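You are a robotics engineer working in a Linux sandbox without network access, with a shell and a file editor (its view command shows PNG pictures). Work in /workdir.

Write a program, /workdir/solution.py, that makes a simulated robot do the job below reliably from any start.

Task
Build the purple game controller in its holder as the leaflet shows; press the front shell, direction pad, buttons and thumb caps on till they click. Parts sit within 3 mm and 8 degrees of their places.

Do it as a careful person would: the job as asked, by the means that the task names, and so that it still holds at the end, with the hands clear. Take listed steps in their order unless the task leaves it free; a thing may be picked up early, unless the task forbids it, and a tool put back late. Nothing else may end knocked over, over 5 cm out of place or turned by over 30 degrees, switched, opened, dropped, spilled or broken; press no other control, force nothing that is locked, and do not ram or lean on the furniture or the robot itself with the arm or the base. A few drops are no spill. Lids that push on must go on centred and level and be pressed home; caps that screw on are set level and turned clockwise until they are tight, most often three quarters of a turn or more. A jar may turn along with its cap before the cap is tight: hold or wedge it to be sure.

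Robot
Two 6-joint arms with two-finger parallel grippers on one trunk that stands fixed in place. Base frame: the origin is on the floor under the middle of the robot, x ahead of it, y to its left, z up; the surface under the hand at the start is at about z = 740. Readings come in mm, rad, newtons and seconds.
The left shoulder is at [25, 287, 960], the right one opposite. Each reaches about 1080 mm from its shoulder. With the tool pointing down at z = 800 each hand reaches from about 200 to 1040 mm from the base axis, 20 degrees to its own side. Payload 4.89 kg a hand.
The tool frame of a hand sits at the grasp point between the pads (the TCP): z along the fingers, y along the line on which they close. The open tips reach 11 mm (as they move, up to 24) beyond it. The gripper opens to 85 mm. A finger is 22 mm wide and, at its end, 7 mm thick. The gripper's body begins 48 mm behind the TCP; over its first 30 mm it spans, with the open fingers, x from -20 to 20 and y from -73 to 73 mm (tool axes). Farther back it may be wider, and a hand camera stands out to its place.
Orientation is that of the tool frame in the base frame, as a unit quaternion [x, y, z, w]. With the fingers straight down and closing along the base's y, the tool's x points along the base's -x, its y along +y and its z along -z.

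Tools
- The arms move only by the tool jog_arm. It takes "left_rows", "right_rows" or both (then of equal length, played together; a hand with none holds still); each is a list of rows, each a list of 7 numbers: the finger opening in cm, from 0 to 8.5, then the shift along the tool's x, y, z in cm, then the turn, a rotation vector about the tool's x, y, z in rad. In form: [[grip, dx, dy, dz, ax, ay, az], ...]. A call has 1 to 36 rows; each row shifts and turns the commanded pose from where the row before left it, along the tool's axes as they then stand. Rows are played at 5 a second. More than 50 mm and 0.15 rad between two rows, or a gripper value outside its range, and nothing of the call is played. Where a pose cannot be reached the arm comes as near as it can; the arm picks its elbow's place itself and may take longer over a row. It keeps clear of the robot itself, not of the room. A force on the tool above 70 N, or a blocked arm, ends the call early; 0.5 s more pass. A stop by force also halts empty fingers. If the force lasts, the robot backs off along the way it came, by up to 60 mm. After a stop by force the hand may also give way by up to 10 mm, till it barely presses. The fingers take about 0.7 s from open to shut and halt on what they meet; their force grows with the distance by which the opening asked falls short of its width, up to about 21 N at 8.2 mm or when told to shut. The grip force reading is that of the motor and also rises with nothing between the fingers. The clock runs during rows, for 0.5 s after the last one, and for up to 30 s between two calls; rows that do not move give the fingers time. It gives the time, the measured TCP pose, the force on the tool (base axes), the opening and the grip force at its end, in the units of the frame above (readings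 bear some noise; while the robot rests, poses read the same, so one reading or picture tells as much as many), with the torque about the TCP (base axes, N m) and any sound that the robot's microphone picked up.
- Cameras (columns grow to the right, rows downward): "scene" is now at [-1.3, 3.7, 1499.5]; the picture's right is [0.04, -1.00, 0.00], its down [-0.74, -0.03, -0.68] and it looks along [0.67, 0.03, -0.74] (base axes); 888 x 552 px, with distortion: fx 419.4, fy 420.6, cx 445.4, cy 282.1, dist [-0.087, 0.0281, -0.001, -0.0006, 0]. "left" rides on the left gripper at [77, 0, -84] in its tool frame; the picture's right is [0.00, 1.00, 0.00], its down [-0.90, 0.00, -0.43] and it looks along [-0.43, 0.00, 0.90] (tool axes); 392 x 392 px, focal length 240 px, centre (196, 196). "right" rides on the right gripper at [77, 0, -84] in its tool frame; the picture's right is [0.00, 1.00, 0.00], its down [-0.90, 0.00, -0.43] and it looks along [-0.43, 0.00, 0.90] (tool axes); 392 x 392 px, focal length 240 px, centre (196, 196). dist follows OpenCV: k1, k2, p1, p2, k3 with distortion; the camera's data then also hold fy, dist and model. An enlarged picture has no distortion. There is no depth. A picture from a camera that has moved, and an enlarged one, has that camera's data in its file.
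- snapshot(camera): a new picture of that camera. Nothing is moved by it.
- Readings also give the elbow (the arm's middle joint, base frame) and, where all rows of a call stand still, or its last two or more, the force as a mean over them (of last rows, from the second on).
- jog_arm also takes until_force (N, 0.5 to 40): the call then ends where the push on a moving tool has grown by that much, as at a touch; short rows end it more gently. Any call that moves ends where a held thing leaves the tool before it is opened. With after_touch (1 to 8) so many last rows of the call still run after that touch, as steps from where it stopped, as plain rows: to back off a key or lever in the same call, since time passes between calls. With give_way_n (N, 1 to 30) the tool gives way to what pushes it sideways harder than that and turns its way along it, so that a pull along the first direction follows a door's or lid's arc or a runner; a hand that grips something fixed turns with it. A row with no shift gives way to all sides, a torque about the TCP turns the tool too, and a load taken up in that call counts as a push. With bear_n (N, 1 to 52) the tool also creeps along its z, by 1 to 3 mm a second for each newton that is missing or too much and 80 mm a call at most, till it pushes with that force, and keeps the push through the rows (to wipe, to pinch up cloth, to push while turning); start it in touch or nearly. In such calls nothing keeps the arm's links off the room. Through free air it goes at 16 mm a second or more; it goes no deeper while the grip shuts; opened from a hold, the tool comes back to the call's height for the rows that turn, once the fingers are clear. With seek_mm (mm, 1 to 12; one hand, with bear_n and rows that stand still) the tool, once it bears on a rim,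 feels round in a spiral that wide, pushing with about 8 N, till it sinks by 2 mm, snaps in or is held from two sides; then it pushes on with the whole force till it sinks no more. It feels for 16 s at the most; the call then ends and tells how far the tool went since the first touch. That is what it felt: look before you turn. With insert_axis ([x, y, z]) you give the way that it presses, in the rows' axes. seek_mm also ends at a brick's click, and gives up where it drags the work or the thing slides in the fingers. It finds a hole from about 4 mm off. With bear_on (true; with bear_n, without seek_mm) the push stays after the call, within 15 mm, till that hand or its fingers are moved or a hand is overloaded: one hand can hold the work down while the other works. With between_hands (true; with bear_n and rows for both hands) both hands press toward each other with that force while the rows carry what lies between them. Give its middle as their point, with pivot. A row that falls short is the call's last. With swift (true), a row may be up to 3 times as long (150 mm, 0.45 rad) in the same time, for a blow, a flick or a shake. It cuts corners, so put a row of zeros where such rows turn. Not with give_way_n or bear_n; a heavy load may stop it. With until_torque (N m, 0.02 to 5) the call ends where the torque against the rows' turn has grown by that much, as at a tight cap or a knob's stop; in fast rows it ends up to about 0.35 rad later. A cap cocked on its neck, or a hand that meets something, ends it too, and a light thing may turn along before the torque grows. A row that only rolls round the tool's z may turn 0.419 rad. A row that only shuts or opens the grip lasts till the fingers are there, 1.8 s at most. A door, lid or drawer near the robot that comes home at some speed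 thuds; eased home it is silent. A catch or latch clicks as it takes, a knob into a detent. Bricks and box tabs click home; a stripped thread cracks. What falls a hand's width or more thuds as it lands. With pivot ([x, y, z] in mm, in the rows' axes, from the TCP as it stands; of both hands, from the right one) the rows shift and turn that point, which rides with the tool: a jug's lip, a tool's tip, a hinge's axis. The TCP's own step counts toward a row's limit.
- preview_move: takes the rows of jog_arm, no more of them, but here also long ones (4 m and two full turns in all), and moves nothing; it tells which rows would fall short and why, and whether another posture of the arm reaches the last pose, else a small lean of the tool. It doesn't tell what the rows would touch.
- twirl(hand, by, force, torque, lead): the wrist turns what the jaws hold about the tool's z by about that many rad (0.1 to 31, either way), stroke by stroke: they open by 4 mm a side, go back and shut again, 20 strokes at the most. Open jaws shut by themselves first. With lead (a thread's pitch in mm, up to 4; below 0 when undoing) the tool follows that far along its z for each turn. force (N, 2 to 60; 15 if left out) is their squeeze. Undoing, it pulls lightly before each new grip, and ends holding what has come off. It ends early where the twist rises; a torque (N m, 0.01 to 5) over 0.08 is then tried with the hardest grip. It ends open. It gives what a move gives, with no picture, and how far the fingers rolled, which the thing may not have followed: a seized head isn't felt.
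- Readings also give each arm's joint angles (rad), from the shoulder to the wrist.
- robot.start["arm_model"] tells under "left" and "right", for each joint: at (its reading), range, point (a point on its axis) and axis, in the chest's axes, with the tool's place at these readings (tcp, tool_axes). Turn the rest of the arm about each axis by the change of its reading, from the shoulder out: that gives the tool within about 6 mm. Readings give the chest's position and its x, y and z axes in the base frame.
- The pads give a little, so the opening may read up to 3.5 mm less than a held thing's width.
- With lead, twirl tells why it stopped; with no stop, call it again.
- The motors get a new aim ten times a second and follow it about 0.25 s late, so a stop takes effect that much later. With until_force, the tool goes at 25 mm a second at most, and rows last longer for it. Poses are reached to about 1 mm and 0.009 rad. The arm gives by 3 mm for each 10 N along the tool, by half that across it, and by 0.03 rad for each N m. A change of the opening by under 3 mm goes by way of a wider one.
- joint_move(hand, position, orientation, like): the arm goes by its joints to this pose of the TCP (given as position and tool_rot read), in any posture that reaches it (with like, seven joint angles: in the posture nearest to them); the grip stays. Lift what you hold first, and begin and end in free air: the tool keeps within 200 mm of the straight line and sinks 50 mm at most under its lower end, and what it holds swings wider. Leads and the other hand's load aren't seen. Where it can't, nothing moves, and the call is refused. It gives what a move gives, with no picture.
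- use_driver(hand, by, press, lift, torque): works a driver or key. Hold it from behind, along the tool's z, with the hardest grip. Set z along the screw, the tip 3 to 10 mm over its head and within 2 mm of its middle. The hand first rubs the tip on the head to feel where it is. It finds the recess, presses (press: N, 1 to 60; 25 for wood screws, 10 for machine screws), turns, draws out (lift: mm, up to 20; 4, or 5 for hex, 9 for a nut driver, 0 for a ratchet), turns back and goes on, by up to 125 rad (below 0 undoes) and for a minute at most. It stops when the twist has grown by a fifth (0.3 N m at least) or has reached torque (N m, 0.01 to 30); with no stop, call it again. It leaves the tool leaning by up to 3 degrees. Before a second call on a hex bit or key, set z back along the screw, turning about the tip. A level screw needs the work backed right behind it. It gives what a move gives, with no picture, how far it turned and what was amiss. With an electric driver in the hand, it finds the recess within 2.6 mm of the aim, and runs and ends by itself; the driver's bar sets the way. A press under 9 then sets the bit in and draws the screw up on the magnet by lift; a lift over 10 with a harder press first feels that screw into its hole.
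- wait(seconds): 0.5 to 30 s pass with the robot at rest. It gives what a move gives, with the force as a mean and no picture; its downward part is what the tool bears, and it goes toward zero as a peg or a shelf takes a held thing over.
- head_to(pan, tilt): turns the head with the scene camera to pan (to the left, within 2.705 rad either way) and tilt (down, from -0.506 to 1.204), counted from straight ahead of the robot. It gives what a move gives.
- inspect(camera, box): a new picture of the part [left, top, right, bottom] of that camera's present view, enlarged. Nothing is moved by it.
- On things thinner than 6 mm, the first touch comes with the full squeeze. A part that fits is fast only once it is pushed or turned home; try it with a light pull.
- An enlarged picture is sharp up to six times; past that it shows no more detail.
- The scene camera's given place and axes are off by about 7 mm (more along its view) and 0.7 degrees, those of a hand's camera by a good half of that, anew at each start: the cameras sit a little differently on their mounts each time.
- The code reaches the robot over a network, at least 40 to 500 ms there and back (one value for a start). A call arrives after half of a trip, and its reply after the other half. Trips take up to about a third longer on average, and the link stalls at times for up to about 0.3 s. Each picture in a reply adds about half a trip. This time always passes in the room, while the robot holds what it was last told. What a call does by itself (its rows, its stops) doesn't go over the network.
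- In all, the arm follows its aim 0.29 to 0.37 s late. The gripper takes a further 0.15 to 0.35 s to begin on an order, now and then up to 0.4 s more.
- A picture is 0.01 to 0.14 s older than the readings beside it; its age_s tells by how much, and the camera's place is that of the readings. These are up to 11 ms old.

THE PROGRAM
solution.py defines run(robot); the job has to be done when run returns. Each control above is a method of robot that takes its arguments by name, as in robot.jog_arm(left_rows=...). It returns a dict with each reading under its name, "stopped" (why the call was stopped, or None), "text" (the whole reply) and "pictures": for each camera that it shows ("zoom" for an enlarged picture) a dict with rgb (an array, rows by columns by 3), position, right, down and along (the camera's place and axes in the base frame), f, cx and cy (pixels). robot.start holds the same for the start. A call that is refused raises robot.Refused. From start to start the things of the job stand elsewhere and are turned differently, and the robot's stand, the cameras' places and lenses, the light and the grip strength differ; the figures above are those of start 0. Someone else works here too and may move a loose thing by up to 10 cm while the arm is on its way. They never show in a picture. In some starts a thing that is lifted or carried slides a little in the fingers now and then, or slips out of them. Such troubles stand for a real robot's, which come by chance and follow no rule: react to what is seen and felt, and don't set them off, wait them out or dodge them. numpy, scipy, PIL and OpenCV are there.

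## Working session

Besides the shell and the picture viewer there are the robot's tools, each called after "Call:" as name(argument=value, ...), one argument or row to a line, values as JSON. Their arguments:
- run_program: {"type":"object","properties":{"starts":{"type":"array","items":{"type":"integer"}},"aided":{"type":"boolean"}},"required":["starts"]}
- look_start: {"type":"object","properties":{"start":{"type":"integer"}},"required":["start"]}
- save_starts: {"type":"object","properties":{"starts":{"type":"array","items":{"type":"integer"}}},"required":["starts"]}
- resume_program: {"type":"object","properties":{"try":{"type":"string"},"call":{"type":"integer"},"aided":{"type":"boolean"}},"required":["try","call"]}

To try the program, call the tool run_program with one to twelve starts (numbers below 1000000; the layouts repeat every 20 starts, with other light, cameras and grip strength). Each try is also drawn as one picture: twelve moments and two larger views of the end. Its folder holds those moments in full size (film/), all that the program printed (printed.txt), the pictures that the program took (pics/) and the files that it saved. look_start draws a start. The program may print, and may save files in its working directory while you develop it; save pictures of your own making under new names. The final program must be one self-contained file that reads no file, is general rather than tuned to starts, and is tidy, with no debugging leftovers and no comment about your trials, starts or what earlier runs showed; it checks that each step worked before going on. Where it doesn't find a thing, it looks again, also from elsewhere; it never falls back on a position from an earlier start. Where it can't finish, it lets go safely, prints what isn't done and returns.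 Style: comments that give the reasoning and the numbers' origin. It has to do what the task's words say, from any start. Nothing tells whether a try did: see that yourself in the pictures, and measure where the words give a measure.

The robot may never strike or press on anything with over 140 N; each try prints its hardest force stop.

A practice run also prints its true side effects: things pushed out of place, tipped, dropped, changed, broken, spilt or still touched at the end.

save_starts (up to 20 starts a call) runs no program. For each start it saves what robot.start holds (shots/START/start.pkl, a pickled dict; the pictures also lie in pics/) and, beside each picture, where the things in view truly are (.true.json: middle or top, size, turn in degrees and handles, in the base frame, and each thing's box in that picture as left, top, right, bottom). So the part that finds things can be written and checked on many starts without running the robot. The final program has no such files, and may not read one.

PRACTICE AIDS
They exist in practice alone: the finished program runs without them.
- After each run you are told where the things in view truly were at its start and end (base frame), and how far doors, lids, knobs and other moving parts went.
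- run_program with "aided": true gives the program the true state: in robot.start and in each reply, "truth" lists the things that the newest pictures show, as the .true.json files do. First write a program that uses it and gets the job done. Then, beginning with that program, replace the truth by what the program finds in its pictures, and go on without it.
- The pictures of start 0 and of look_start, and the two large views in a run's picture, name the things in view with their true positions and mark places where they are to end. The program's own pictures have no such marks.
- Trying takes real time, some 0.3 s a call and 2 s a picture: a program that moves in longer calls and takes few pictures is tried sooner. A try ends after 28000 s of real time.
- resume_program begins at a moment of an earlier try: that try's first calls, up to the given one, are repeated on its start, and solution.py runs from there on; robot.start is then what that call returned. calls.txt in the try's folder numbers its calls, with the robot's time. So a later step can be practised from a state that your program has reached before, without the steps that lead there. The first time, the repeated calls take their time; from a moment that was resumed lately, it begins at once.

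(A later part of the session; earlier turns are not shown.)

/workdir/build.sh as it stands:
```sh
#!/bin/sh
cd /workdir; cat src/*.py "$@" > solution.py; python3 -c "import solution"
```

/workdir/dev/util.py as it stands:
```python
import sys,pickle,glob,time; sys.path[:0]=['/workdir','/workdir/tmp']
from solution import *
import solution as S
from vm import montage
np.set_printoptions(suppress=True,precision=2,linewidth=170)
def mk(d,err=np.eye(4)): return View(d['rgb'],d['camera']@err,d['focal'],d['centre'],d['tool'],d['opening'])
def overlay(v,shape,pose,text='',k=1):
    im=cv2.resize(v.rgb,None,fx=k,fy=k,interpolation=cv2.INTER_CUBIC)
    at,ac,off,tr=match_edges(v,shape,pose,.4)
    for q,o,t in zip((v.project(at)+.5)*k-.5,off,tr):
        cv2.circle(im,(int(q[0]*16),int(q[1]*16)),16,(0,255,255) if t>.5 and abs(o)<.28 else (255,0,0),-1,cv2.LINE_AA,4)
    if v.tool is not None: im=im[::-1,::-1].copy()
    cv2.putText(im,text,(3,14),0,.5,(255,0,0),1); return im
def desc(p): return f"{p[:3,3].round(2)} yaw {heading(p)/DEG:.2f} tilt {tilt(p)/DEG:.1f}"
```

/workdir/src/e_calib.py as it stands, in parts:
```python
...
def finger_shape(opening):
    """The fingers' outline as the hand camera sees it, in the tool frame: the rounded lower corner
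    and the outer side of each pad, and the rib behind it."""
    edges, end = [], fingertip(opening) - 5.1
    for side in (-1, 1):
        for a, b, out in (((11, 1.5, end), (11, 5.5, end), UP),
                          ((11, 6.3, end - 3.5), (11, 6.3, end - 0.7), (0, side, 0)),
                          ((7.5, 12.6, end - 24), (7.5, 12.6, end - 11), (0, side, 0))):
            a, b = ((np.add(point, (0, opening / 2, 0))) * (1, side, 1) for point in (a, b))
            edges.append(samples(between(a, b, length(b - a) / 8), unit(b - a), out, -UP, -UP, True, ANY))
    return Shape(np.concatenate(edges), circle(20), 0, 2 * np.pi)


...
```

View /workdir/tmp/a.png

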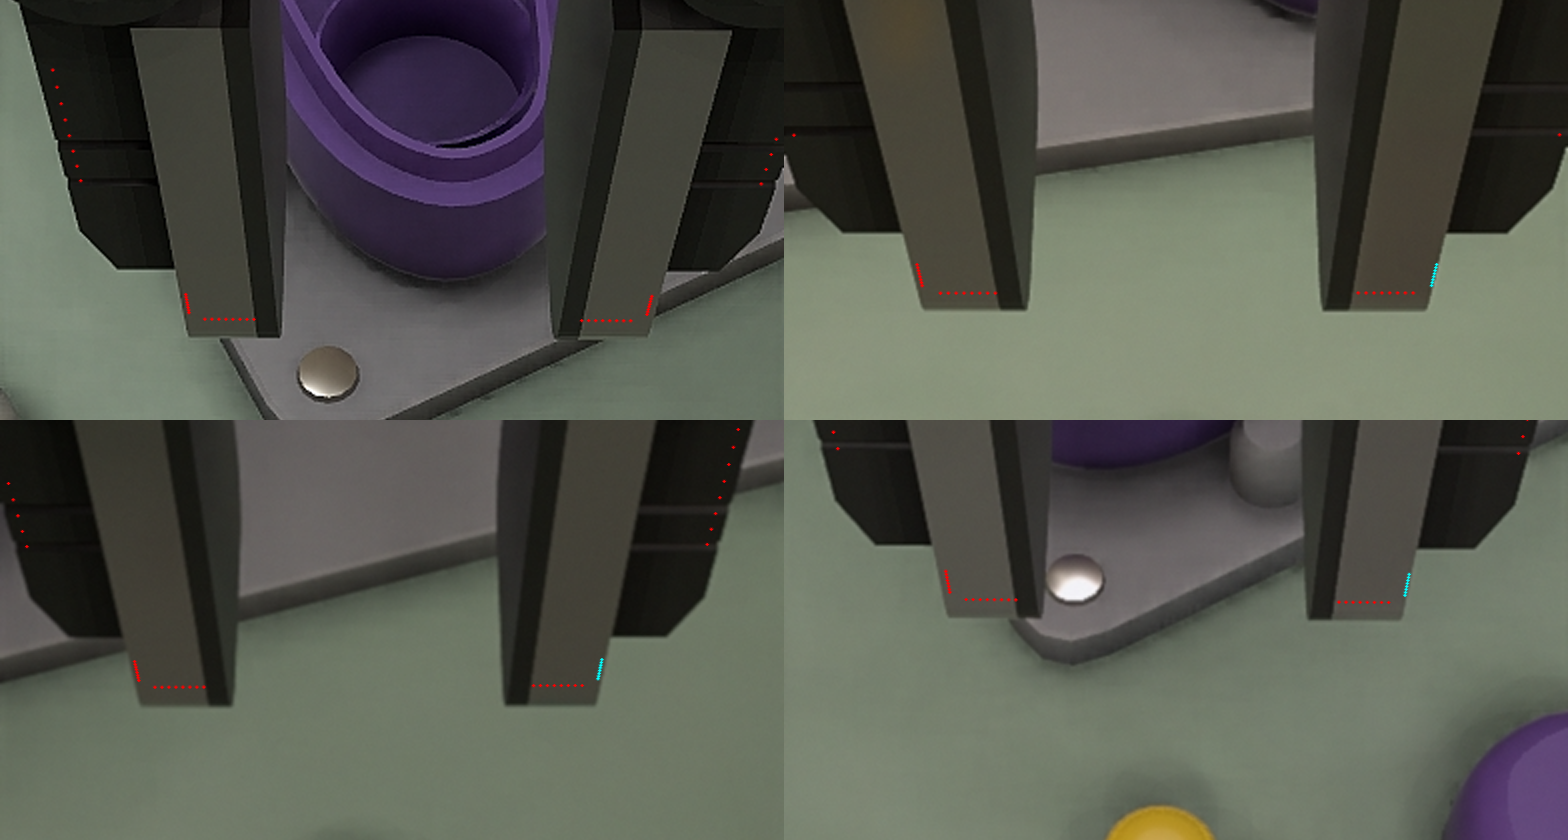

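```bash
cd /workdir; sed -i 's/fingertip(opening) - 5.1/fingertip(opening) - 3.1/; s/(11, 6.3, end - 3.5), (11, 6.3, end - 0.7)/(11, 6.55, end - 5.5), (11, 6.55, end - 1)/; s/(7.5, 12.6, end - 24), (7.5, 12.6, end - 11)/(7.5, 13.25, end - 24), (7.5, 13.25, end - 11)/' src/e_calib.py; ./build.sh dev/collect.py; python3 dev/t3.py | grep '^\['; python3 -c "
import numpy as np
l=np.load('runs/005_start1/log.npy')
for ax in (0,1,2,5):
    s=l[28*ax:28*ax+28]
    for k in range(3): print(ax,'xyz'[k],' '.join(f'{x:4.1f}' for x in s[:,6+k]-[650,60,830][k]))
"
```

```text
[0.94, 0.96, 0.95, 0.91, 0.93, 1.0] [-0.04  0.02  0.    0.17] [-0.04 -0.02  0.03 -0.03  0.02  0.17]
[0.95, 0.99, 0.97, 0.94, 0.93, 1.0] [-0.01  0.08 -0.02  0.01] [ 0.07 -0.04 -0.    0.04  0.04  0.01]
[0.93, 0.98, 0.98, 0.91, 0.96, 1.0] [-0.06  0.03 -0.04  0.08] [ 0.04 -0.03  0.06  0.1   0.14  0.08]
[0.96, 0.95, 0.97, 0.91, 0.94, 1.0] [-0.1   0.02  0.    0.1 ] [ 0.07 -0.    0.1   0.01  0.05  0.1 ]
0 x  1.0  0.0 -1.0 -0.8 -0.8 -0.8 -0.8 -0.8 -1.8 -1.7 -1.8 -2.2 -3.1 -3.1 -3.1 -3.1 -3.1 -1.8 -1.2 -1.4 -1.4 -1.1 -0.3 -0.4 -0.4 -0.4  0.4  0.6
0 y -2.7 -1.7 -1.3 -1.5 -1.4 -1.4 -1.4 -1.4 -1.5 -1.5 -0.4 -0.3 -0.5 -0.5 -0.5 -0.5 -0.5 -0.4 -0.1  0.0  0.0 -1.0 -0.9 -0.8 -0.8 -0.8  0.4 -0.6
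0 z -1.5 -0.7 -0.8 -0.9 -0.9 -0.9 -0.9 -0.9 -0.9 -0.8 -1.1  0.0  0.0  0.0  0.0  0.0  0.0  0.0 -1.1 -0.8 -0.9 -0.8 -0.5 -0.3 -0.4 -0.4 -0.4 -0.5
1 x  0.6  0.7  0.7  0.7  0.7  0.5  0.5  0.5  0.5  0.5  0.5  0.5  0.2  0.2  0.2  0.2  0.2  0.2  0.3  0.2  0.2  0.2  0.3  0.3  0.5  0.5  0.5  0.6
1 y  0.3  0.1  0.1  0.1  0.1  1.4  1.4  1.4  1.2  1.2  1.2  1.2  2.3  2.2  2.2  2.2  2.2  2.2  1.3  1.4  1.4  1.4  1.3  1.3  0.3  0.4  0.4 -0.6
1 z  0.6  0.4  0.4  0.4  0.4  0.5  0.5  0.5 -0.6 -0.6 -0.6 -0.6 -0.5 -0.5 -0.5 -0.5 -0.5 -0.5 -0.5 -0.5 -0.5 -0.5 -0.5 -0.5 -0.4 -0.4 -0.4 -0.5
2 x  0.6  0.6  0.6  0.6  0.6  0.6  0.6  0.4  0.5  0.4  0.4  0.4  0.4  0.4  0.4  0.4  0.5  0.5 -0.7 -0.5  0.6  0.5  0.5  0.5  0.5  0.5  0.5  0.5
2 y -0.6 -0.6 -0.7 -0.7 -0.7 -0.7 -0.7  0.1  0.0  0.0  0.1  0.1  0.1  0.1  0.1  0.1 -1.0 -0.9 -0.4 -0.5  0.0 -0.1 -0.1  0.0  0.0  0.0  0.0  0.0
2 z -0.3 -0.4 -1.5 -1.5 -1.5 -1.5 -1.5 -2.3 -2.1 -2.2 -3.1 -3.1 -3.1 -3.1 -3.1 -3.1 -3.2 -3.1 -2.3 -2.2 -2.3 -1.2 -1.2 -0.4 -0.4 -0.4 -0.4 -0.4
5 x  0.1  0.0 -0.1 -0.1 -0.1 -0.1  0.8  0.8 -0.3 -0.1  0.3  0.2  0.2  0.2  0.2  0.2  0.2  0.1  0.1  0.1  0.1  0.1  0.1  0.1  0.1  0.0  0.1  0.1
5 y -0.8 -0.7 -0.6 -0.6 -0.6 -0.6  0.5  0.4  0.3  0.2 -0.9 -0.8 -0.8 -0.8 -0.8 -0.8 -0.8 -0.7 -0.8 -0.8 -0.8 -0.8 -0.7 -0.7 -0.7  0.1 -0.1 -0.1
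5 z -0.8  0.2  0.2  0.2  0.2  0.2  0.3  0.1  0.2  0.0  0.1 -0.7 -0.4 -0.5 -0.5 -0.5 -0.5 -0.4 -0.5 -0.5 -0.5 -0.4 -0.5 -0.5 -0.4 -0.6 -0.5 -0.5
```

```bash
cd /workdir && cat build.sh && ls src dev runs && cat src/a_base.py src/b_shapes.py
```

```text
#!/bin/sh
cd /workdir; cat src/*.py "$@" > solution.py; python3 -c "import solution"
dev:
c1.npy
cal0.py
cal1.py
cal2.py
cal3.py
cal4.py
cal5.py
cal6.py
collect.py
t1.py
t2.py
t3.py
util.py
x0.py

runs:
002_start0
003_start1
004_start1
005_start1
006_start107
006_start113

src:
a_base.py
b_shapes.py
c_vision.py
d_arm.py
e_calib.py
"""Builds the purple game controller in its holder, in the order of the leaflet.

The head camera finds the parts. Each hand camera is calibrated on the holder and then measures a
part on the table, in the fingers and in its place, by laying the edges of a model over the picture.
Every approach is guarded by force, and every step is checked before the next one begins.

Lengths are in mm, angles in rad, forces in N. A pose is a 4 x 4 matrix in the base frame. A part's
own frame has its origin under its middle, x to the right and y to the top of the leaflet's view
"from above", and z up. The sizes of the parts were measured in calibrated hand camera pictures.
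"""
import itertools
from dataclasses import dataclass, replace

import cv2
import numpy as np
from scipy import ndimage
from scipy.interpolate import CubicSpline
from scipy.spatial.transform import Rotation

TABLE = 740.0
UP = np.array([0.0, 0.0, 1.0])
DEG = np.pi / 180


# ---------------------------------------------------------------------------------------- geometry

def shift(x=0.0, y=0.0, z=0.0):
    pose = np.eye(4)
    pose[:3, 3] = x, y, z
    return pose


def turn(x=0.0, y=0.0, z=0.0):
    pose = np.eye(4)
    pose[:3, :3] = Rotation.from_rotvec([x, y, z]).as_matrix()
    return pose


def frame(position, axes):
    pose = shift(*position)
    pose[:3, :3] = axes[:3, :3]
    return pose


def inverse(pose):
    return frame(-pose[:3, 3] @ pose[:3, :3], pose.T)


def apply(pose, points):
    return np.asarray(points, float) @ pose[:3, :3].T + pose[:3, 3]


def rotvec(pose):
    return Rotation.from_matrix(pose[:3, :3]).as_rotvec()


def heading(pose):
    """The turn about the vertical that is left of a pose once its tilt is taken out."""
    return np.arctan2(pose[1, 0] - pose[0, 1], pose[0, 0] + pose[1, 1])


def tilt(pose):
    return np.arccos(np.clip(pose[2, 2], -1, 1))


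def wrap(angle, period=2 * np.pi):
    return (angle + period / 2) % period - period / 2


def length(vectors):
    return np.linalg.norm(vectors, axis=-1)


def unit(vectors):
    return vectors / np.maximum(length(vectors), 1e-9)[..., None]


def apart(a, b):
    """The level distance of two poses."""
    return length(a[:2, 3] - b[:2, 3])


# ------------------------------------------------------------------------------ models of the parts

# An edge sample: its place, its direction, the side that is "out", the normals of the two faces
# that meet there, whether it also shows inside the silhouette, and the mix of red, green and blue
# that grows outward across it (all zero where any change of colour will do).
EDGE = np.dtype([("at", float, 3), ("along", float, 3), ("out", float, 3), ("faces", float, (2, 3)),
                 ("crease", bool), ("mix", float, 3)])
ANY = (0, 0, 0)
DARK_INSIDE = (0.58, 0.58, 0.58)
PURPLE_INSIDE = (-0.6, 2.0, -1.4)
PALE_INSIDE = (-1.2, 0, 0)


def samples(at, along, out, face_a, face_b, crease, mix):
    edges = np.zeros(len(at), EDGE)
    edges["at"], edges["along"], edges["out"] = at, along, out
    edges["faces"][:, 0], edges["faces"][:, 1] = face_a, face_b
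    edges["crease"], edges["mix"] = crease, mix
    return edges


def between(a, b, spacing):
    count = max(1, round(length(b - a) / spacing))
    return a + (b - a) * ((np.arange(count) + 0.5) / count)[:, None]


def circle(radius, x=0.0, y=0.0, sides=32):
    angles = np.arange(sides) * 2 * np.pi / sides
    return radius / np.cos(np.pi / sides) * np.c_[np.cos(angles), np.sin(angles)] + (x, y)


def rectangle(half_x, half_y, x=0.0, y=0.0):
    return np.array([(1, -1), (1, 1), (-1, 1), (-1, -1)]) * (half_x, half_y) + (x, y)


def cross(arm, half_width, x=0.0, y=0.0):
    corners = np.array([arm - 1j * half_width, arm + 1j * half_width, half_width * (1 + 1j)])
    corners = np.concatenate([corners * 1j ** k for k in range(4)])
    return np.c_[corners.real + x, corners.imag + y]


def sides_of(outline):
    """Corners, side directions and outward normals of a counterclockwise outline."""
    corners = np.c_[outline, np.zeros(len(outline))]
    along = unit(np.roll(corners, -1, 0) - corners)
    return corners, along, np.cross(along, UP)


def body(outline, profile, creases=(), spacing=1.5, mix=ANY):
    """The edges of an outline that is swept along a profile of (inset, z) from bottom to top."""
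    corners, along, out = sides_of(outline)
    before = np.roll(out, 1, 0)
    mitre = (out + before) / (1 + (out * before).sum(1))[:, None]
    rings = [corners - inset * mitre + z * UP for inset, z in profile]
    walls = [unit(out * rise + UP * inset) for inset, rise in np.diff(profile, axis=0)]
    faces = [0 * out - UP] + walls + [0 * out + UP]
    edges = []
    for (k, ring), i in itertools.product(enumerate(rings), range(len(corners))):
        below, above = faces[k][i], faces[k + 1][i]
        at = between(ring[i], ring[(i + 1) % len(ring)], spacing)
        edges.append(samples(at, along[i], below + above, below, above, k in creases, mix))
        if k < len(walls) and length(rings[k + 1][i] - ring[i]) > spacing:
            end, beside = rings[k + 1][i], walls[k][i - 1]
            edges.append(samples(between(ring[i], end, spacing), unit(end - ring[i]),
                                 above + beside, above, beside, False, mix))
    return np.concatenate(edges)


def mark(outline, z, mix, spacing=1.5, wall=0):
    """The edges of a figure on a level face. With a wall below it that faces out (1) or into a
    hole (-1), only the stretch that hides this wall counts: there the contrast is certain."""
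    corners, along, out = sides_of(outline)
    ends = np.roll(corners, -1, 0)
    return np.concatenate([samples(between(a, b, spacing) + z * UP, t, n, UP,
                                   wall * n if wall else UP, not wall, mix)
                           for a, b, t, n in zip(corners, ends, along, out)])


def shell_outline(inset=0.0):
    """The outline that both shells share: a spline through points of its right half."""
    half = np.array([(0, -10.9), (10, -10.9), (19.8, -11.0), (27.7, -11.5), (35.0, -13.7),
                     (41.0, -19.3), (46.4, -27.7), (51.7, -39.6), (58.6, -48.6), (67.3, -51.1),
                     (75.2, -48.5), (80.9, -40.6), (82.7, -29.8), (82.0, -14.9), (79.8, 3.0),
                     (76.4, 20.8), (72.9, 33.6), (68.5, 42.7), (61.5, 48.7), (53.5, 51.6),
                     (45.5, 52.1), (37.5, 52.0), (30.4, 50.3), (23.6, 48.0), (17.8, 47.4),
                     (10, 47.1), (0, 47.1)])
    points = np.vstack([half, half[-2::-1] * (-1, 1)])
    run = np.r_[0, np.cumsum(length(np.diff(points, axis=0)))]
    spline, steps = CubicSpline(run / run[-1], points, bc_type="periodic"), np.arange(200) / 200
    return spline(steps) + inset * unit(spline(steps, 1))[:, ::-1] * (-1, 1)


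@dataclass(eq=False)
class Shape:
    edges: np.ndarray
    outline: np.ndarray      # seen from above
    height: float
    period: float            # the turn after which it looks the same; 0 for a round part
    solids: tuple = ()       # what hides its own edges: (x, y, half x, half y or None, z0, z1)
    patches: tuple = ()      # what colours it shows: (colour, points)

    @property
    def radius(self):
        return length(self.outline).max()

    @property
    def middle(self):
        return UP * self.height / 2

    def contains(self, points):
        inside = np.zeros(points.shape[:-1], bool)
        for x, y, half_x, half_y, low, high in self.solids:
            dx, dy, z = points[..., 0] - x, points[..., 1] - y, points[..., 2]
            within = (np.hypot(dx, dy) < half_x if half_y is None
                      else (abs(dx) < half_x) & (abs(dy) < half_y))
            inside |= within & (z > low) & (z < high)
        return inside


def patch(colour, outline, z):
    return colour, np.c_[outline, np.full(len(outline), z)]


# Holes in the front shell; the colours are those of the leaflet's view from above.
BUTTON_HOLES = {"white": (0, 30.1), "yellow": (36.5, 24.1), "pink": (49, 11.6),
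                "teal": (61.5, 24.1), "orange": (49, 36.6)}
STICK_HOLES = ((-23, 6.6), (23, 6.6))
PAD_HOLE = (-49, 24.1)
MOTOR_RINGS = ((-65, -29), (65, -29))
LEDGE = 22.3     # the back shell's rim, on which the front shell comes to sit, over the table
LIP = 25.8       # the top of the raised lip inside that rim
SHELL = 15.8     # the height of the front shell


def holder_shape():
    """The back shell with its rim, posts and battery bay; its frame lies on the table below it."""
    edges = [mark(shell_outline(), LEDGE, PURPLE_INSIDE, 3, wall=1)]
    for side in (-1, 1):
        edges += [mark(circle(3.65, side * 48.05, y, 12), 18.1, PALE_INSIDE, 2, wall=-1) for y in (5, 31)]
        edges += [mark(rectangle(1.25, 17.3, side * 24.05, 18), 11.8, PALE_INSIDE, 3, wall=-1)]
    patches = [patch("purple", shell_outline(2.5)[::5], LEDGE + 1),
               patch("plate", rectangle(25, 8, 0, -45), 4)]
    return Shape(np.concatenate(edges), rectangle(98.4, 64.2, 0, 2.8), LIP, 2 * np.pi, patches=patches)


def front_shape():
    holes = ([circle(6.3, *at, sides=24) for at in BUTTON_HOLES.values()]
             + [circle(11.4, *at, sides=40) for at in STICK_HOLES] + [cross(14.3, 4.83, *PAD_HOLE)])
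    foot = mark(shell_outline(0.3)[::2], 0, PURPLE_INSIDE, 6, wall=-1)
    edges = [mark(hole, SHELL, DARK_INSIDE, wall=-1) for hole in holes] + [foot]
    patches = [patch("purple", shell_outline(6)[::5], SHELL)]
    return Shape(np.concatenate(edges), shell_outline(), SHELL, 2 * np.pi, patches=patches)


def board_shape():
    outline = rectangle(56, 21)
    edges = [body(outline, [(0, 0), (0, 1.7)], spacing=4),
             mark(rectangle(8, 6.95, 0, -4.95), 4.2, ANY, 2.5, wall=1),        # metal can
             mark(rectangle(5, 4.6, -25, 13.5), 2.7, ANY, 2.5, wall=1)]        # chip
    edges += [mark(circle(3.86, x, 13.05, 16), 2.0, PALE_INSIDE) for x in (-48, 48)]   # gold rings
    edges += [mark(circle(1.44, x, y, 6), 4.25, DARK_INSIDE) for x, y in            # switches
              ((0, 12.05), (-40, 6.05), (-49, -2.9), (36.5, 6.05), (52, 6.05), (49, -6.45))]
    edges += [mark(rectangle(6.67, 6.6, x, -11.4), 12.7, ANY, 2.5) for x in (-23, 23)]   # sticks
    solids = [solid for x in (-23, 23) for solid in
              ((x, -11.4, 6.5, 6.5, 1.7, 12.5), (x - 1, -10, 9, 11.5, 1.9, 10))]
    green = np.array([(x, 18) for x in (-38, -14, -7, 7, 15, 25, 35)]
                     + [(x, -15) for x in (-50, -42, 0, 38, 50)] + [(15, 10), (25, 10), (-12, 8)])
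    return Shape(np.concatenate(edges), outline, 20, 2 * np.pi, solids, [patch("green", green, 1.7)])


def battery_shape():
    outline = rectangle(22, 14)
    edges = [body(outline, [(0.4, 0), (0, 0.6), (0, 8.3), (0.5, 9)], spacing=2),
             mark(rectangle(20.7, 8.8, 0, -3.85), 9, PALE_INSIDE, 2)]
    patches = [patch("blue", np.array([(x, 9.5) for x in (2, 7, 12, 17)]), 9),
               patch("white", rectangle(19, 7, 0, -3.85), 9)]
    return Shape(np.concatenate(edges), outline, 9, 2 * np.pi, patches=patches)


def motor_shape():
    """A can with a black band at its foot and a half-moon weight on its +y side."""
    angles = np.linspace(0, np.pi, 17)
    weight = np.vstack([9.8 * np.c_[np.cos(angles), np.sin(angles)], (0, -2.2)])
    edges = [body(circle(10.7), [(0.4, 0), (0, 0.6), (0, 3.8), (0, 17.6), (0.6, 18.2)], (2, 3)),
             body(weight, [(0, 20), (0, 24.6)], (0, 1), spacing=1.2)]
    solids = [(0, 0, 10.3, None, 0.3, 17.9), (0, 4, 8.5, 4, 20.3, 24.3), (0, 4, 5.5, None, 20.3, 24.3)]
    return Shape(np.concatenate(edges), circle(10.8), 24.6, 2 * np.pi, solids)


def pad_shape():
    outline = cross(13.8, 4.35)
    edges = body(outline, [(0.3, 0), (0, 0.6), (0, 13.2), (0.7, 14)])
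    solids = [(0, 0, 13.4, 4, 0.3, 13.6), (0, 0, 4, 13.4, 0.3, 13.6)]
    return Shape(edges, outline, 14, np.pi / 2, solids, [patch("black", cross(10, 1.5), 14)])


def button_shape(colour):
    edges = body(circle(5.85), [(0.5, 0), (0, 0.6), (0, 12.6), (0.5, 13.5), (2.5, 14)])
    return Shape(edges, circle(5.85), 14, 0, patches=[patch(colour, circle(3, sides=8), 14)])


def cap_shape():
    skirt = body(circle(10), [(0.3, 0), (0, 0.8), (1, 3.2), (3, 5.8), (6, 8)])
    head = body(circle(9.3), [(1, 12.6), (0, 13.4), (0, 18.2), (0.8, 19)])
    solids = [(0, 0, 9.0, None, 13.3, 18.5), (0, 0, 9, None, 0.3, 2.5), (0, 0, 4, None, 2, 14)]
    return Shape(np.concatenate([skirt, head]), circle(10), 19, 0, solids,
                 [patch("white", circle(6.5, sides=8), 19)])


HOLDER, FRONT, BOARD, BATTERY = holder_shape(), front_shape(), board_shape(), battery_shape()
MOTOR, PAD, CAP = motor_shape(), pad_shape(), cap_shape()
BUTTONS = {colour: button_shape(colour) for colour in BUTTON_HOLES}
```

```bash
cd /workdir && cat src/c_vision.py src/d_arm.py src/e_calib.py
```

```text
# ----------------------------------------------------------------------------------------- pictures

def fingertip(opening):
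    """How far the tips reach beyond the TCP; they swing on an arc (felt on the table)."""
    return float(np.interp(opening, (0, 12, 20, 28, 45, 60, 72, 85),
                           (23.9, 24.2, 24.0, 23.5, 21.8, 19.0, 15.8, 11.0)))


def camera_pose(picture):
    axes = np.column_stack([picture["right"], picture["down"], picture["along"]])
    return frame(picture["position"], Rotation.from_matrix(axes).as_matrix())


@dataclass(eq=False)
class View:
    """A picture without distortion; for a hand camera also the tool's pose and opening."""
    rgb: np.ndarray
    camera: np.ndarray
    focal: float
    centre: tuple
    tool: np.ndarray = None
    opening: float = 0.0

    @property
    def eye(self):
        return self.camera[:3, 3]

    def project(self, points):
        local = apply(inverse(self.camera), points)
        return self.focal * local[..., :2] / local[..., 2:] + self.centre - 0.5

    def on_level(self, pixels, z):
        flat = (np.asarray(pixels, float) + 0.5 - self.centre) / self.focal
        rays = flat @ self.camera[:3, :2].T + self.camera[:3, 2]
        return self.eye + rays * ((z - self.eye[2]) / rays[..., 2:])

    def pixel_size(self, point):
        return (point - self.eye) @ self.camera[:3, 2] / self.focal

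    def sample(self, points, image=None):
        """The picture's values at a grid (rows x columns x 3) of points."""
        image = self.rgb.astype(np.float32) if image is None else image
        return cv2.remap(image, self.project(points).astype(np.float32), None, cv2.INTER_LINEAR,
                         borderMode=cv2.BORDER_REPLICATE)

    def shows(self, points):
        """Which points lie in the picture and not behind a finger."""
        pixels = self.project(points)
        shown = ((pixels > 3) & (pixels < np.array(self.rgb.shape[1::-1]) - 4)).all(-1)
        if self.tool is not None:
            eye, ends = apply(inverse(self.tool), self.eye), apply(inverse(self.tool), points)
            inner, tip = self.opening / 2 + 0.3, fingertip(self.opening)
            for side, (half, thick, end) in itertools.product(
                    (-1, 1), ((11.5, 7, tip - 4), (8.5, 7, tip + 0.5), (8, 14, tip - 5), (20, 35, tip - 36))):
                corners = np.array([(-half, side * inner, -60), (half, side * (inner + thick), end)])
                meets = (corners[:, None] - eye) / (ends - eye + 1e-9)
                shown &= meets.min(0).max(-1) > np.minimum(meets.max(0).min(-1), 1)
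        return shown


def edges_in_sight(view, shape, pose):
    """The edge samples that the camera sees: their numbers, their places, their directions, and
    the outward directions square to both the edge and the line of sight."""
    edges = shape.edges
    sight = unit(apply(inverse(pose), view.eye) - edges["at"])
    facing = (np.einsum("nij,nj->ni", edges["faces"], sight) > 0).sum(1)
    index = np.flatnonzero((facing == 1) | ((facing == 2) & edges["crease"]))
    ray = edges["at"][index, None] + sight[index, None] * np.geomspace(0.7, 40, 24)[:, None]
    index = index[~shape.contains(ray).any(1) & view.shows(apply(pose, edges["at"][index]))]
    edges, axes = edges[index], pose[:3, :3].T
    across = unit(np.cross(edges["along"], sight[index]))
    across *= np.where((across * edges["out"]).sum(1) < 0, -1, 1)[:, None]
    return index, apply(pose, edges["at"]), edges["along"] @ axes, across @ axes


def match_edges(view, shape, pose, reach):
    """Looks up to `reach` mm to both sides of each model edge for an edge in the picture. Gives the
    samples' places, their outward directions, the offsets found and a trust from 0 to 1."""
    index, at, along, across = edges_in_sight(view, shape, pose)
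    if not len(index):
        return at, across, np.zeros(0), np.zeros(0)
    pixel = view.pixel_size(at.mean(0))
    reach = max(reach, 1.5 * pixel)
    count = int(2 * reach / pixel) + 5
    offsets = np.arange(-count, count + 1) * pixel / 2
    line = at[:, None] + across[:, None] * offsets[:, None]
    image = view.rgb.astype(np.float32)
    colours = sum(view.sample(line + k * pixel * along[:, None], image) for k in (-1.5, 0, 1.5)) / 3
    slope = 2 * ndimage.gaussian_filter1d(colours, 1.6, axis=1, order=1)       # grey levels a pixel
    mix = shape.edges["mix"][index]
    strength = np.where(mix.any(1)[:, None], np.einsum("nsc,nc->ns", slope, mix), length(slope))
    left, mid, right = strength[:, :-2], strength[:, 1:-1], strength[:, 2:]
    nearness = np.maximum(1 - 0.5 * (offsets[1:-1] / reach) ** 2, 0) * (abs(offsets[1:-1]) <= reach)
    merit = np.sqrt(np.maximum(mid, 0)) * ((mid >= left) & (mid > right)) * nearness
    best = np.arange(len(at)), merit.argmax(1)
    left, mid, right = left[best], mid[best], right[best]
    found = offsets[1:-1][best[1]] + pixel / 4 * (left - right) / np.minimum(left - 2 * mid + right, -1e-6)
    # The grain gives slopes of up to 2 grey levels a pixel; 6 is a sure edge.
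    trust = np.clip((mid - 2) / 4, 0, 1) * (merit[best] > 0)
    return at, across, np.where(trust > 0, found, 0), trust


@dataclass(eq=False)
class Fit:
    pose: np.ndarray
    support: float       # the share of the model's edges in sight that the pictures bear out


# How far a pose may be from its guess: shifts along x, y, z and turns about them.
ON_TABLE = np.array([20, 20, 1e-3, 1e-5, 1e-5, 0.5])
FREE = np.array([20, 20, 20, 0.5, 0.5, 0.5])


def motion_terms(at, across, axes):
    """How far edges move along `across` when their body shifts along and turns about these axes."""
    return np.c_[across @ axes[:3, :3], np.cross(at - axes[:3, 3], across) @ axes[:3, :3]]


def fit(views, shape, guess, slack=ON_TABLE, axes=np.eye(4), reach=1.5):
    """Moves a model till its edges lie on those of the pictures (robust least squares)."""
    pivot = frame(apply(guess, shape.middle), axes)
    pixel = min(view.pixel_size(pivot[:3, 3]) for view in views)
    finest = max(0.4, 1.5 * pixel)
    pose, total = guess, np.zeros(6)
    for span in np.r_[np.geomspace(max(reach, finest), finest, 5), finest]:
        at, across, offset, trust = map(np.concatenate, zip(
            *(match_edges(view, shape, pose, span) for view in views)))
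        if len(at) < 12:
            return Fit(guess, 0.0)
        terms, step = motion_terms(at, across, pivot), np.zeros(6)
        stiffness = np.diag(1 / np.square(slack, dtype=float))
        if not shape.period:         # a round part's turn about its own axis cannot be seen
            spin = np.r_[0, 0, 0, pose[:3, 2] @ axes[:3, :3]]
            stiffness = stiffness + 1e4 * np.outer(spin, spin)
        for scale in (span, span / 2, span / 3, span / 4):
            weights = trust / (1 + ((offset - terms @ step) / scale) ** 2) / finest ** 2
            step = np.linalg.solve((terms.T * weights) @ terms + stiffness,
                                   (terms.T * weights) @ offset - stiffness @ total)
        total += step
        pose = pivot @ shift(*step[:3]) @ turn(*step[3:]) @ inverse(pivot) @ pose
        pivot = pivot @ shift(*step[:3])
    return Fit(pose, float(np.mean(trust * (abs(offset - terms @ step) < 0.7 * finest))))


def search(view, shape, guesses, radius, keep=3):
    """Slides the model's edges over the picture, up to `radius` mm round each of the guesses, and
    gives the poses at which most of them meet an edge of the same direction."""
    middle = apply(guesses[0], shape.middle)
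    cell = max(shape.radius / 32, 0.45, view.pixel_size(middle))
    scale = view.pixel_size(middle) / cell
    span = int(radius / cell) + 1
    half = span + int(1.5 * (shape.radius + shape.height / 2) / cell) + 3
    corner = view.project(middle) - half / scale
    smooth = cv2.GaussianBlur(view.rgb, (0, 0), 0.5 / scale) if scale < 0.9 else view.rgb
    small = cv2.warpAffine(smooth, np.c_[np.eye(2) / scale, corner], (2 * half + 1,) * 2,
                           flags=cv2.INTER_LINEAR | cv2.WARP_INVERSE_MAP,
                           borderMode=cv2.BORDER_REPLICATE).astype(np.float32)
    dx, dy = cv2.Sobel(small, -1, 1, 0) / 8, cv2.Sobel(small, -1, 0, 1) / 8
    whole = np.hypot(length(dx), length(dy)) + 1e-3
    maps = []
    for angle in np.arange(12) * np.pi / 12:
        slope = length(dx * np.cos(angle) + dy * np.sin(angle))
        maps.append((slope / whole) ** 6 * slope ** 2 / (slope ** 2 + 6 ** 2))
    found = []
    for guess in guesses:
        _, at, along, _ = edges_in_sight(view, shape, guess)
        if len(at) < 12:
            continue
        pixels = view.project(at)
        run = view.project(at + 0.1 * along) - pixels
        bins = np.round(np.arctan2(run[:, 0], -run[:, 1]) * 12 / np.pi).astype(int) % 12
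        cells = np.clip(np.round((pixels - corner) * scale).astype(int), span, 2 * half - span)
        score = sum(maps[k][v - span:v + span + 1, u - span:u + span + 1]
                    for k, (u, v) in zip(bins, cells)) / len(at)
        row, column = np.unravel_index(score.argmax(), score.shape)
        centre = at.mean(0)
        moved = view.on_level(view.project(centre) + (np.array([column, row]) - span) / scale, centre[2])
        found.append((score.max(), shift(*moved - centre) @ guess))
    return [pose for _, pose in sorted(found, key=lambda one: -one[0])[:keep]]


def turned(pose, shape, within=np.pi):
    """The pose turned about the vertical in steps that move the part's rim by about a search cell."""
    within = min(within, shape.period / 2)
    step = 4 * DEG if shape.radius > 20 else 10 * DEG
    return [shift(*pose[:3, 3]) @ turn(z=angle) @ frame((0, 0, 0), pose)
            for angle in np.arange(-int(within / step), int(within / step) + 1) * step]


def best_of(fits):
    return max(fits, key=lambda one: one.support, default=Fit(np.eye(4), 0.0))


def locate(view, shape, guesses, radius, slack=ON_TABLE):
    return best_of(fit([view], shape, pose, slack, reach=max(1.0, shape.radius / 20))
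                   for pose in search(view, shape, guesses, radius))


# --------------------------------------------------------------------------------------------- arms

DOWN = np.diag([-1.0, 1.0, -1.0, 1.0])      # fingers down, the hand camera on the robot's side
# The hand camera in the tool frame, as the pictures' data give it; calibration finds the rest.
MOUNT = frame((76.8, 0, -84.4), np.array([[0, -0.9026, -0.4305], [1, 0, 0], [0, -0.4305, 0.9026]]))


class Trouble(Exception):
    """A step did not work out; the message tells what was seen or felt."""


def upright(position, yaw):
    return shift(*position) @ turn(z=yaw) @ DOWN


class Arm:
    def __init__(self, robot, side):
        self.robot, self.side = robot, side
        self.sign = 1 if side == "left" else -1
        self.base = (np.array(robot.start["arm_model"][side]["point"][0])
                     + robot.start["chest position"])
        self.offsets = []            # of the tool's place in the pictures' data from its reading
        self.camera_error = np.eye(4)
        self.opening = 85.0          # as last ordered
        self.reply = robot.start
        self.note_offset(robot.start["pictures"][side])

    def reading(self, name):
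        return np.array(self.reply[f"{self.side}_{name}"], float)

    @property
    def width(self):
        return float(self.reading("width"))

    @property
    def pose(self):
        return frame(self.reading("position") + np.median(self.offsets, axis=0),
                     Rotation.from_quat(self.reading("tool_rot")).as_matrix())

    def note_offset(self, picture):
        """The position reading is off by a steady millimetre against the camera's data."""
        tool = camera_pose(picture) @ inverse(MOUNT)
        self.offsets.append(tool[:3, 3] - self.reading("position"))
        return tool

    def posture(self, pose):
        """The heading of the arm's plane, the span of its two long links and the wrist's roll.
        From arm_model: the wrist lies 242 behind the TCP, 134 beside that plane and 100 beyond
        the forearm's end."""
        wrist = pose[:3, 3] - 242 * pose[:3, 2] - self.base
        plane = (np.arctan2(wrist[1], wrist[0])
                 + self.sign * np.arcsin(134 / max(length(wrist[:2]), 134)))
        across = np.array([-np.sin(plane), np.cos(plane), 0])
        ahead = unit(np.cross(pose[:3, 2], across))
        span = length(wrist + self.sign * 134 * across - 100 * ahead)
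        return plane, span, np.arctan2(-ahead @ pose[:3, 1], -ahead @ pose[:3, 0])

    def reaches(self, *poses):
        """The long links measure 425 + 392 and the wrist rolls 2.97 either way; keep a margin."""
        return all(200 < span < 808 and abs(roll) < 2.85
                   for _, span, roll in map(self.posture, poses))

    def way(self, start, goal, step):
        """Poses along a straight line. The yaw goes round the side on which the wrist has no stop."""
        yaws, leans = [], []
        for pose in (start, goal):
            plane = self.posture(pose)[0]
            yaws.append(plane + wrap(heading(pose @ DOWN) - plane))
            leans.append(rotvec(turn(z=-yaws[-1]) @ pose @ DOWN))
        travel, yaw, lean = goal[:3, 3] - start[:3, 3], yaws[1] - yaws[0], leans[1] - leans[0]
        count = int(max(length(travel) / step, (abs(yaw) + length(lean)) / 0.145)) + 1
        return [shift(*start[:3, 3] + t * travel) @ turn(z=yaws[0] + t * yaw)
                @ turn(*leans[0] + t * lean) @ DOWN for t in np.arange(1, count + 1) / count]

    def play(self, rows, **options):
        """Plays the rows (mm and rad) and tells why they were stopped, if they were."""
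        rows = [[self.opening / 10, *(float(v) / 10 for v in row[:3]), *map(float, row[3:])]
                for row in rows]
        for first in range(0, len(rows), 36):
            self.reply = self.robot.jog_arm(**{f"{self.side}_rows": rows[first:first + 36]}, **options)
            if self.reply["stopped"]:
                break
        return self.reply["stopped"]

    def move(self, *goals, step=40.0, rest=0, **options):
        poses = [self.pose]
        for goal in goals:
            poses += self.way(poses[-1], goal, step)
        steps = [inverse(a) @ b for a, b in zip(poses, poses[1:])]
        rows = [np.r_[one[:3, 3], rotvec(one)] for one in steps] + [np.zeros(6)] * rest
        return self.play(rows, **options)

    def travel(self, *goals, step=40.0):
        """A move through free air; the resting row lets the lagging arm arrive."""
        stopped = self.move(*goals, step=step, rest=1)
        if stopped:
            raise Trouble(f"the {self.side} arm was {stopped}")

    def grip(self, opening):
        self.opening = float(np.clip(opening, 0, 85))
        self.play([np.zeros(6)] * 3)

    def look(self, point, size):
        """An enlarged picture that spans `size` mm round a point."""
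        x, y, z = apply(inverse(self.pose @ MOUNT @ self.camera_error), point)
        half = np.clip(120 * size / z, 33, 196)          # 33 px give the sharpest, sixfold picture
        u, v = np.clip(196 + 240 * np.array([x, y]) / z, half, 392 - half)
        box = [int(round(edge)) for edge in (u - half, v - half, u + half, v + half)]
        picture = self.robot.inspect(camera=self.side, box=box)["pictures"]["zoom"]
        return View(picture["rgb"], camera_pose(picture) @ self.camera_error, picture["f"],
                    (picture["cx"], picture["cy"]), self.note_offset(picture), self.width)


# -------------------------------------------------------------------------------------- calibration

def finger_shape(opening):
    """The fingers' outline as the hand camera sees it, in the tool frame: the rounded lower corner
    and the outer side of each pad, and the rib behind it."""
    edges, end = [], fingertip(opening) - 3.1
    for side in (-1, 1):
        for a, b, out in (((11, 1.5, end), (11, 5.5, end), UP),
                          ((11, 6.55, end - 5.5), (11, 6.55, end - 1), (0, side, 0)),
                          ((7.5, 13.25, end - 24), (7.5, 13.25, end - 11), (0, side, 0))):
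            a, b = ((np.add(point, (0, opening / 2, 0))) * (1, side, 1) for point in (a, b))
            edges.append(samples(between(a, b, length(b - a) / 8), unit(b - a), out, -UP, -UP, True, ANY))
    return Shape(np.concatenate(edges), circle(20), 0, 2 * np.pi)


def calibrate(views, holder, fingers):
    """Finds how a hand camera sits on its mount: the one error with which the holder lies in the
    same place in all views and the fingers where they must be. Gives that error and the holder's
    pose. Unknowns: the camera's 6, the holder's 6, and for each view a shift and a swelling of the
    outline, which stand for the readings' noise of 0.1 mm and for the blur."""
    error, size = np.eye(4), 12 + 4 * (len(views) + 1)
    slack = np.r_[[4] * 3, [0.008] * 3, 50, 50, 0.3, 0.002, 0.002, 0.5, [0.1] * (size - 12)]
    sights = [(view, HOLDER, locate(view, HOLDER, turned(holder, HOLDER, 9 * DEG), 30)) for view in views]
    hand, tool, fingers = finger_shape(fingers.opening), fingers.tool, replace(fingers, tool=None)
    sights.append((fingers, hand, locate(fingers, hand, [tool @ shift(z=z) for z in range(-9, 10, 3)], 14)))
    total = np.zeros(size)
    for span in (None, None, 1.2, 0.8, 0.6, 0.6):
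        rows, offsets, trusts = [], [], []
        for k, (view, shape, alone) in enumerate(sights):
            pose = view.camera @ inverse(view.camera @ error) @ (holder if shape is HOLDER else tool)
            if span:
                at, across, offset, trust = match_edges(view, shape, pose, span)
            else:                    # at first the edges are found from each view's own fit
                own = fit([view], shape, alone.pose, ON_TABLE + (0, 0, 5, 0, 0, 0), reach=2.5).pose
                seen, across, offset, trust = match_edges(view, shape, own, 1.0)
                at = apply(pose @ inverse(own), seen)
                offset = offset + ((seen - at) * across).sum(1)
            terms = np.zeros((len(at), size))
            terms[:, :6] = -motion_terms(at, across, view.camera)
            terms[:, 6:12] = motion_terms(at, across, pose) * (shape is HOLDER)
            terms[:, 12 + 4 * k:16 + 4 * k] = np.c_[across, np.ones(len(at))]
            rows.append(terms), offsets.append(offset), trusts.append(trust)
        terms, offset, trust = map(np.concatenate, (rows, offsets, trusts))
        step = np.zeros(size)
        for scale in (50, 1, 0.4, 0.2, 0.2):
            weights = trust / (1 + ((offset - terms @ step) / scale) ** 2) / 0.3 ** 2
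            step = np.linalg.solve((terms.T * weights) @ terms + np.diag(slack ** -2.0),
                                   (terms.T * weights) @ offset - total / slack ** 2)
        total[:12] += step[:12]
        error = error @ shift(*step[:3]) @ turn(*step[3:6])
        holder = holder @ shift(*step[6:9]) @ turn(*step[9:12])
    support = min(np.mean(trust * (abs(offset - terms @ step) < 0.4))
                  for terms, offset, trust in zip(rows, offsets, trusts))
    return error, Fit(holder, float(support))
```

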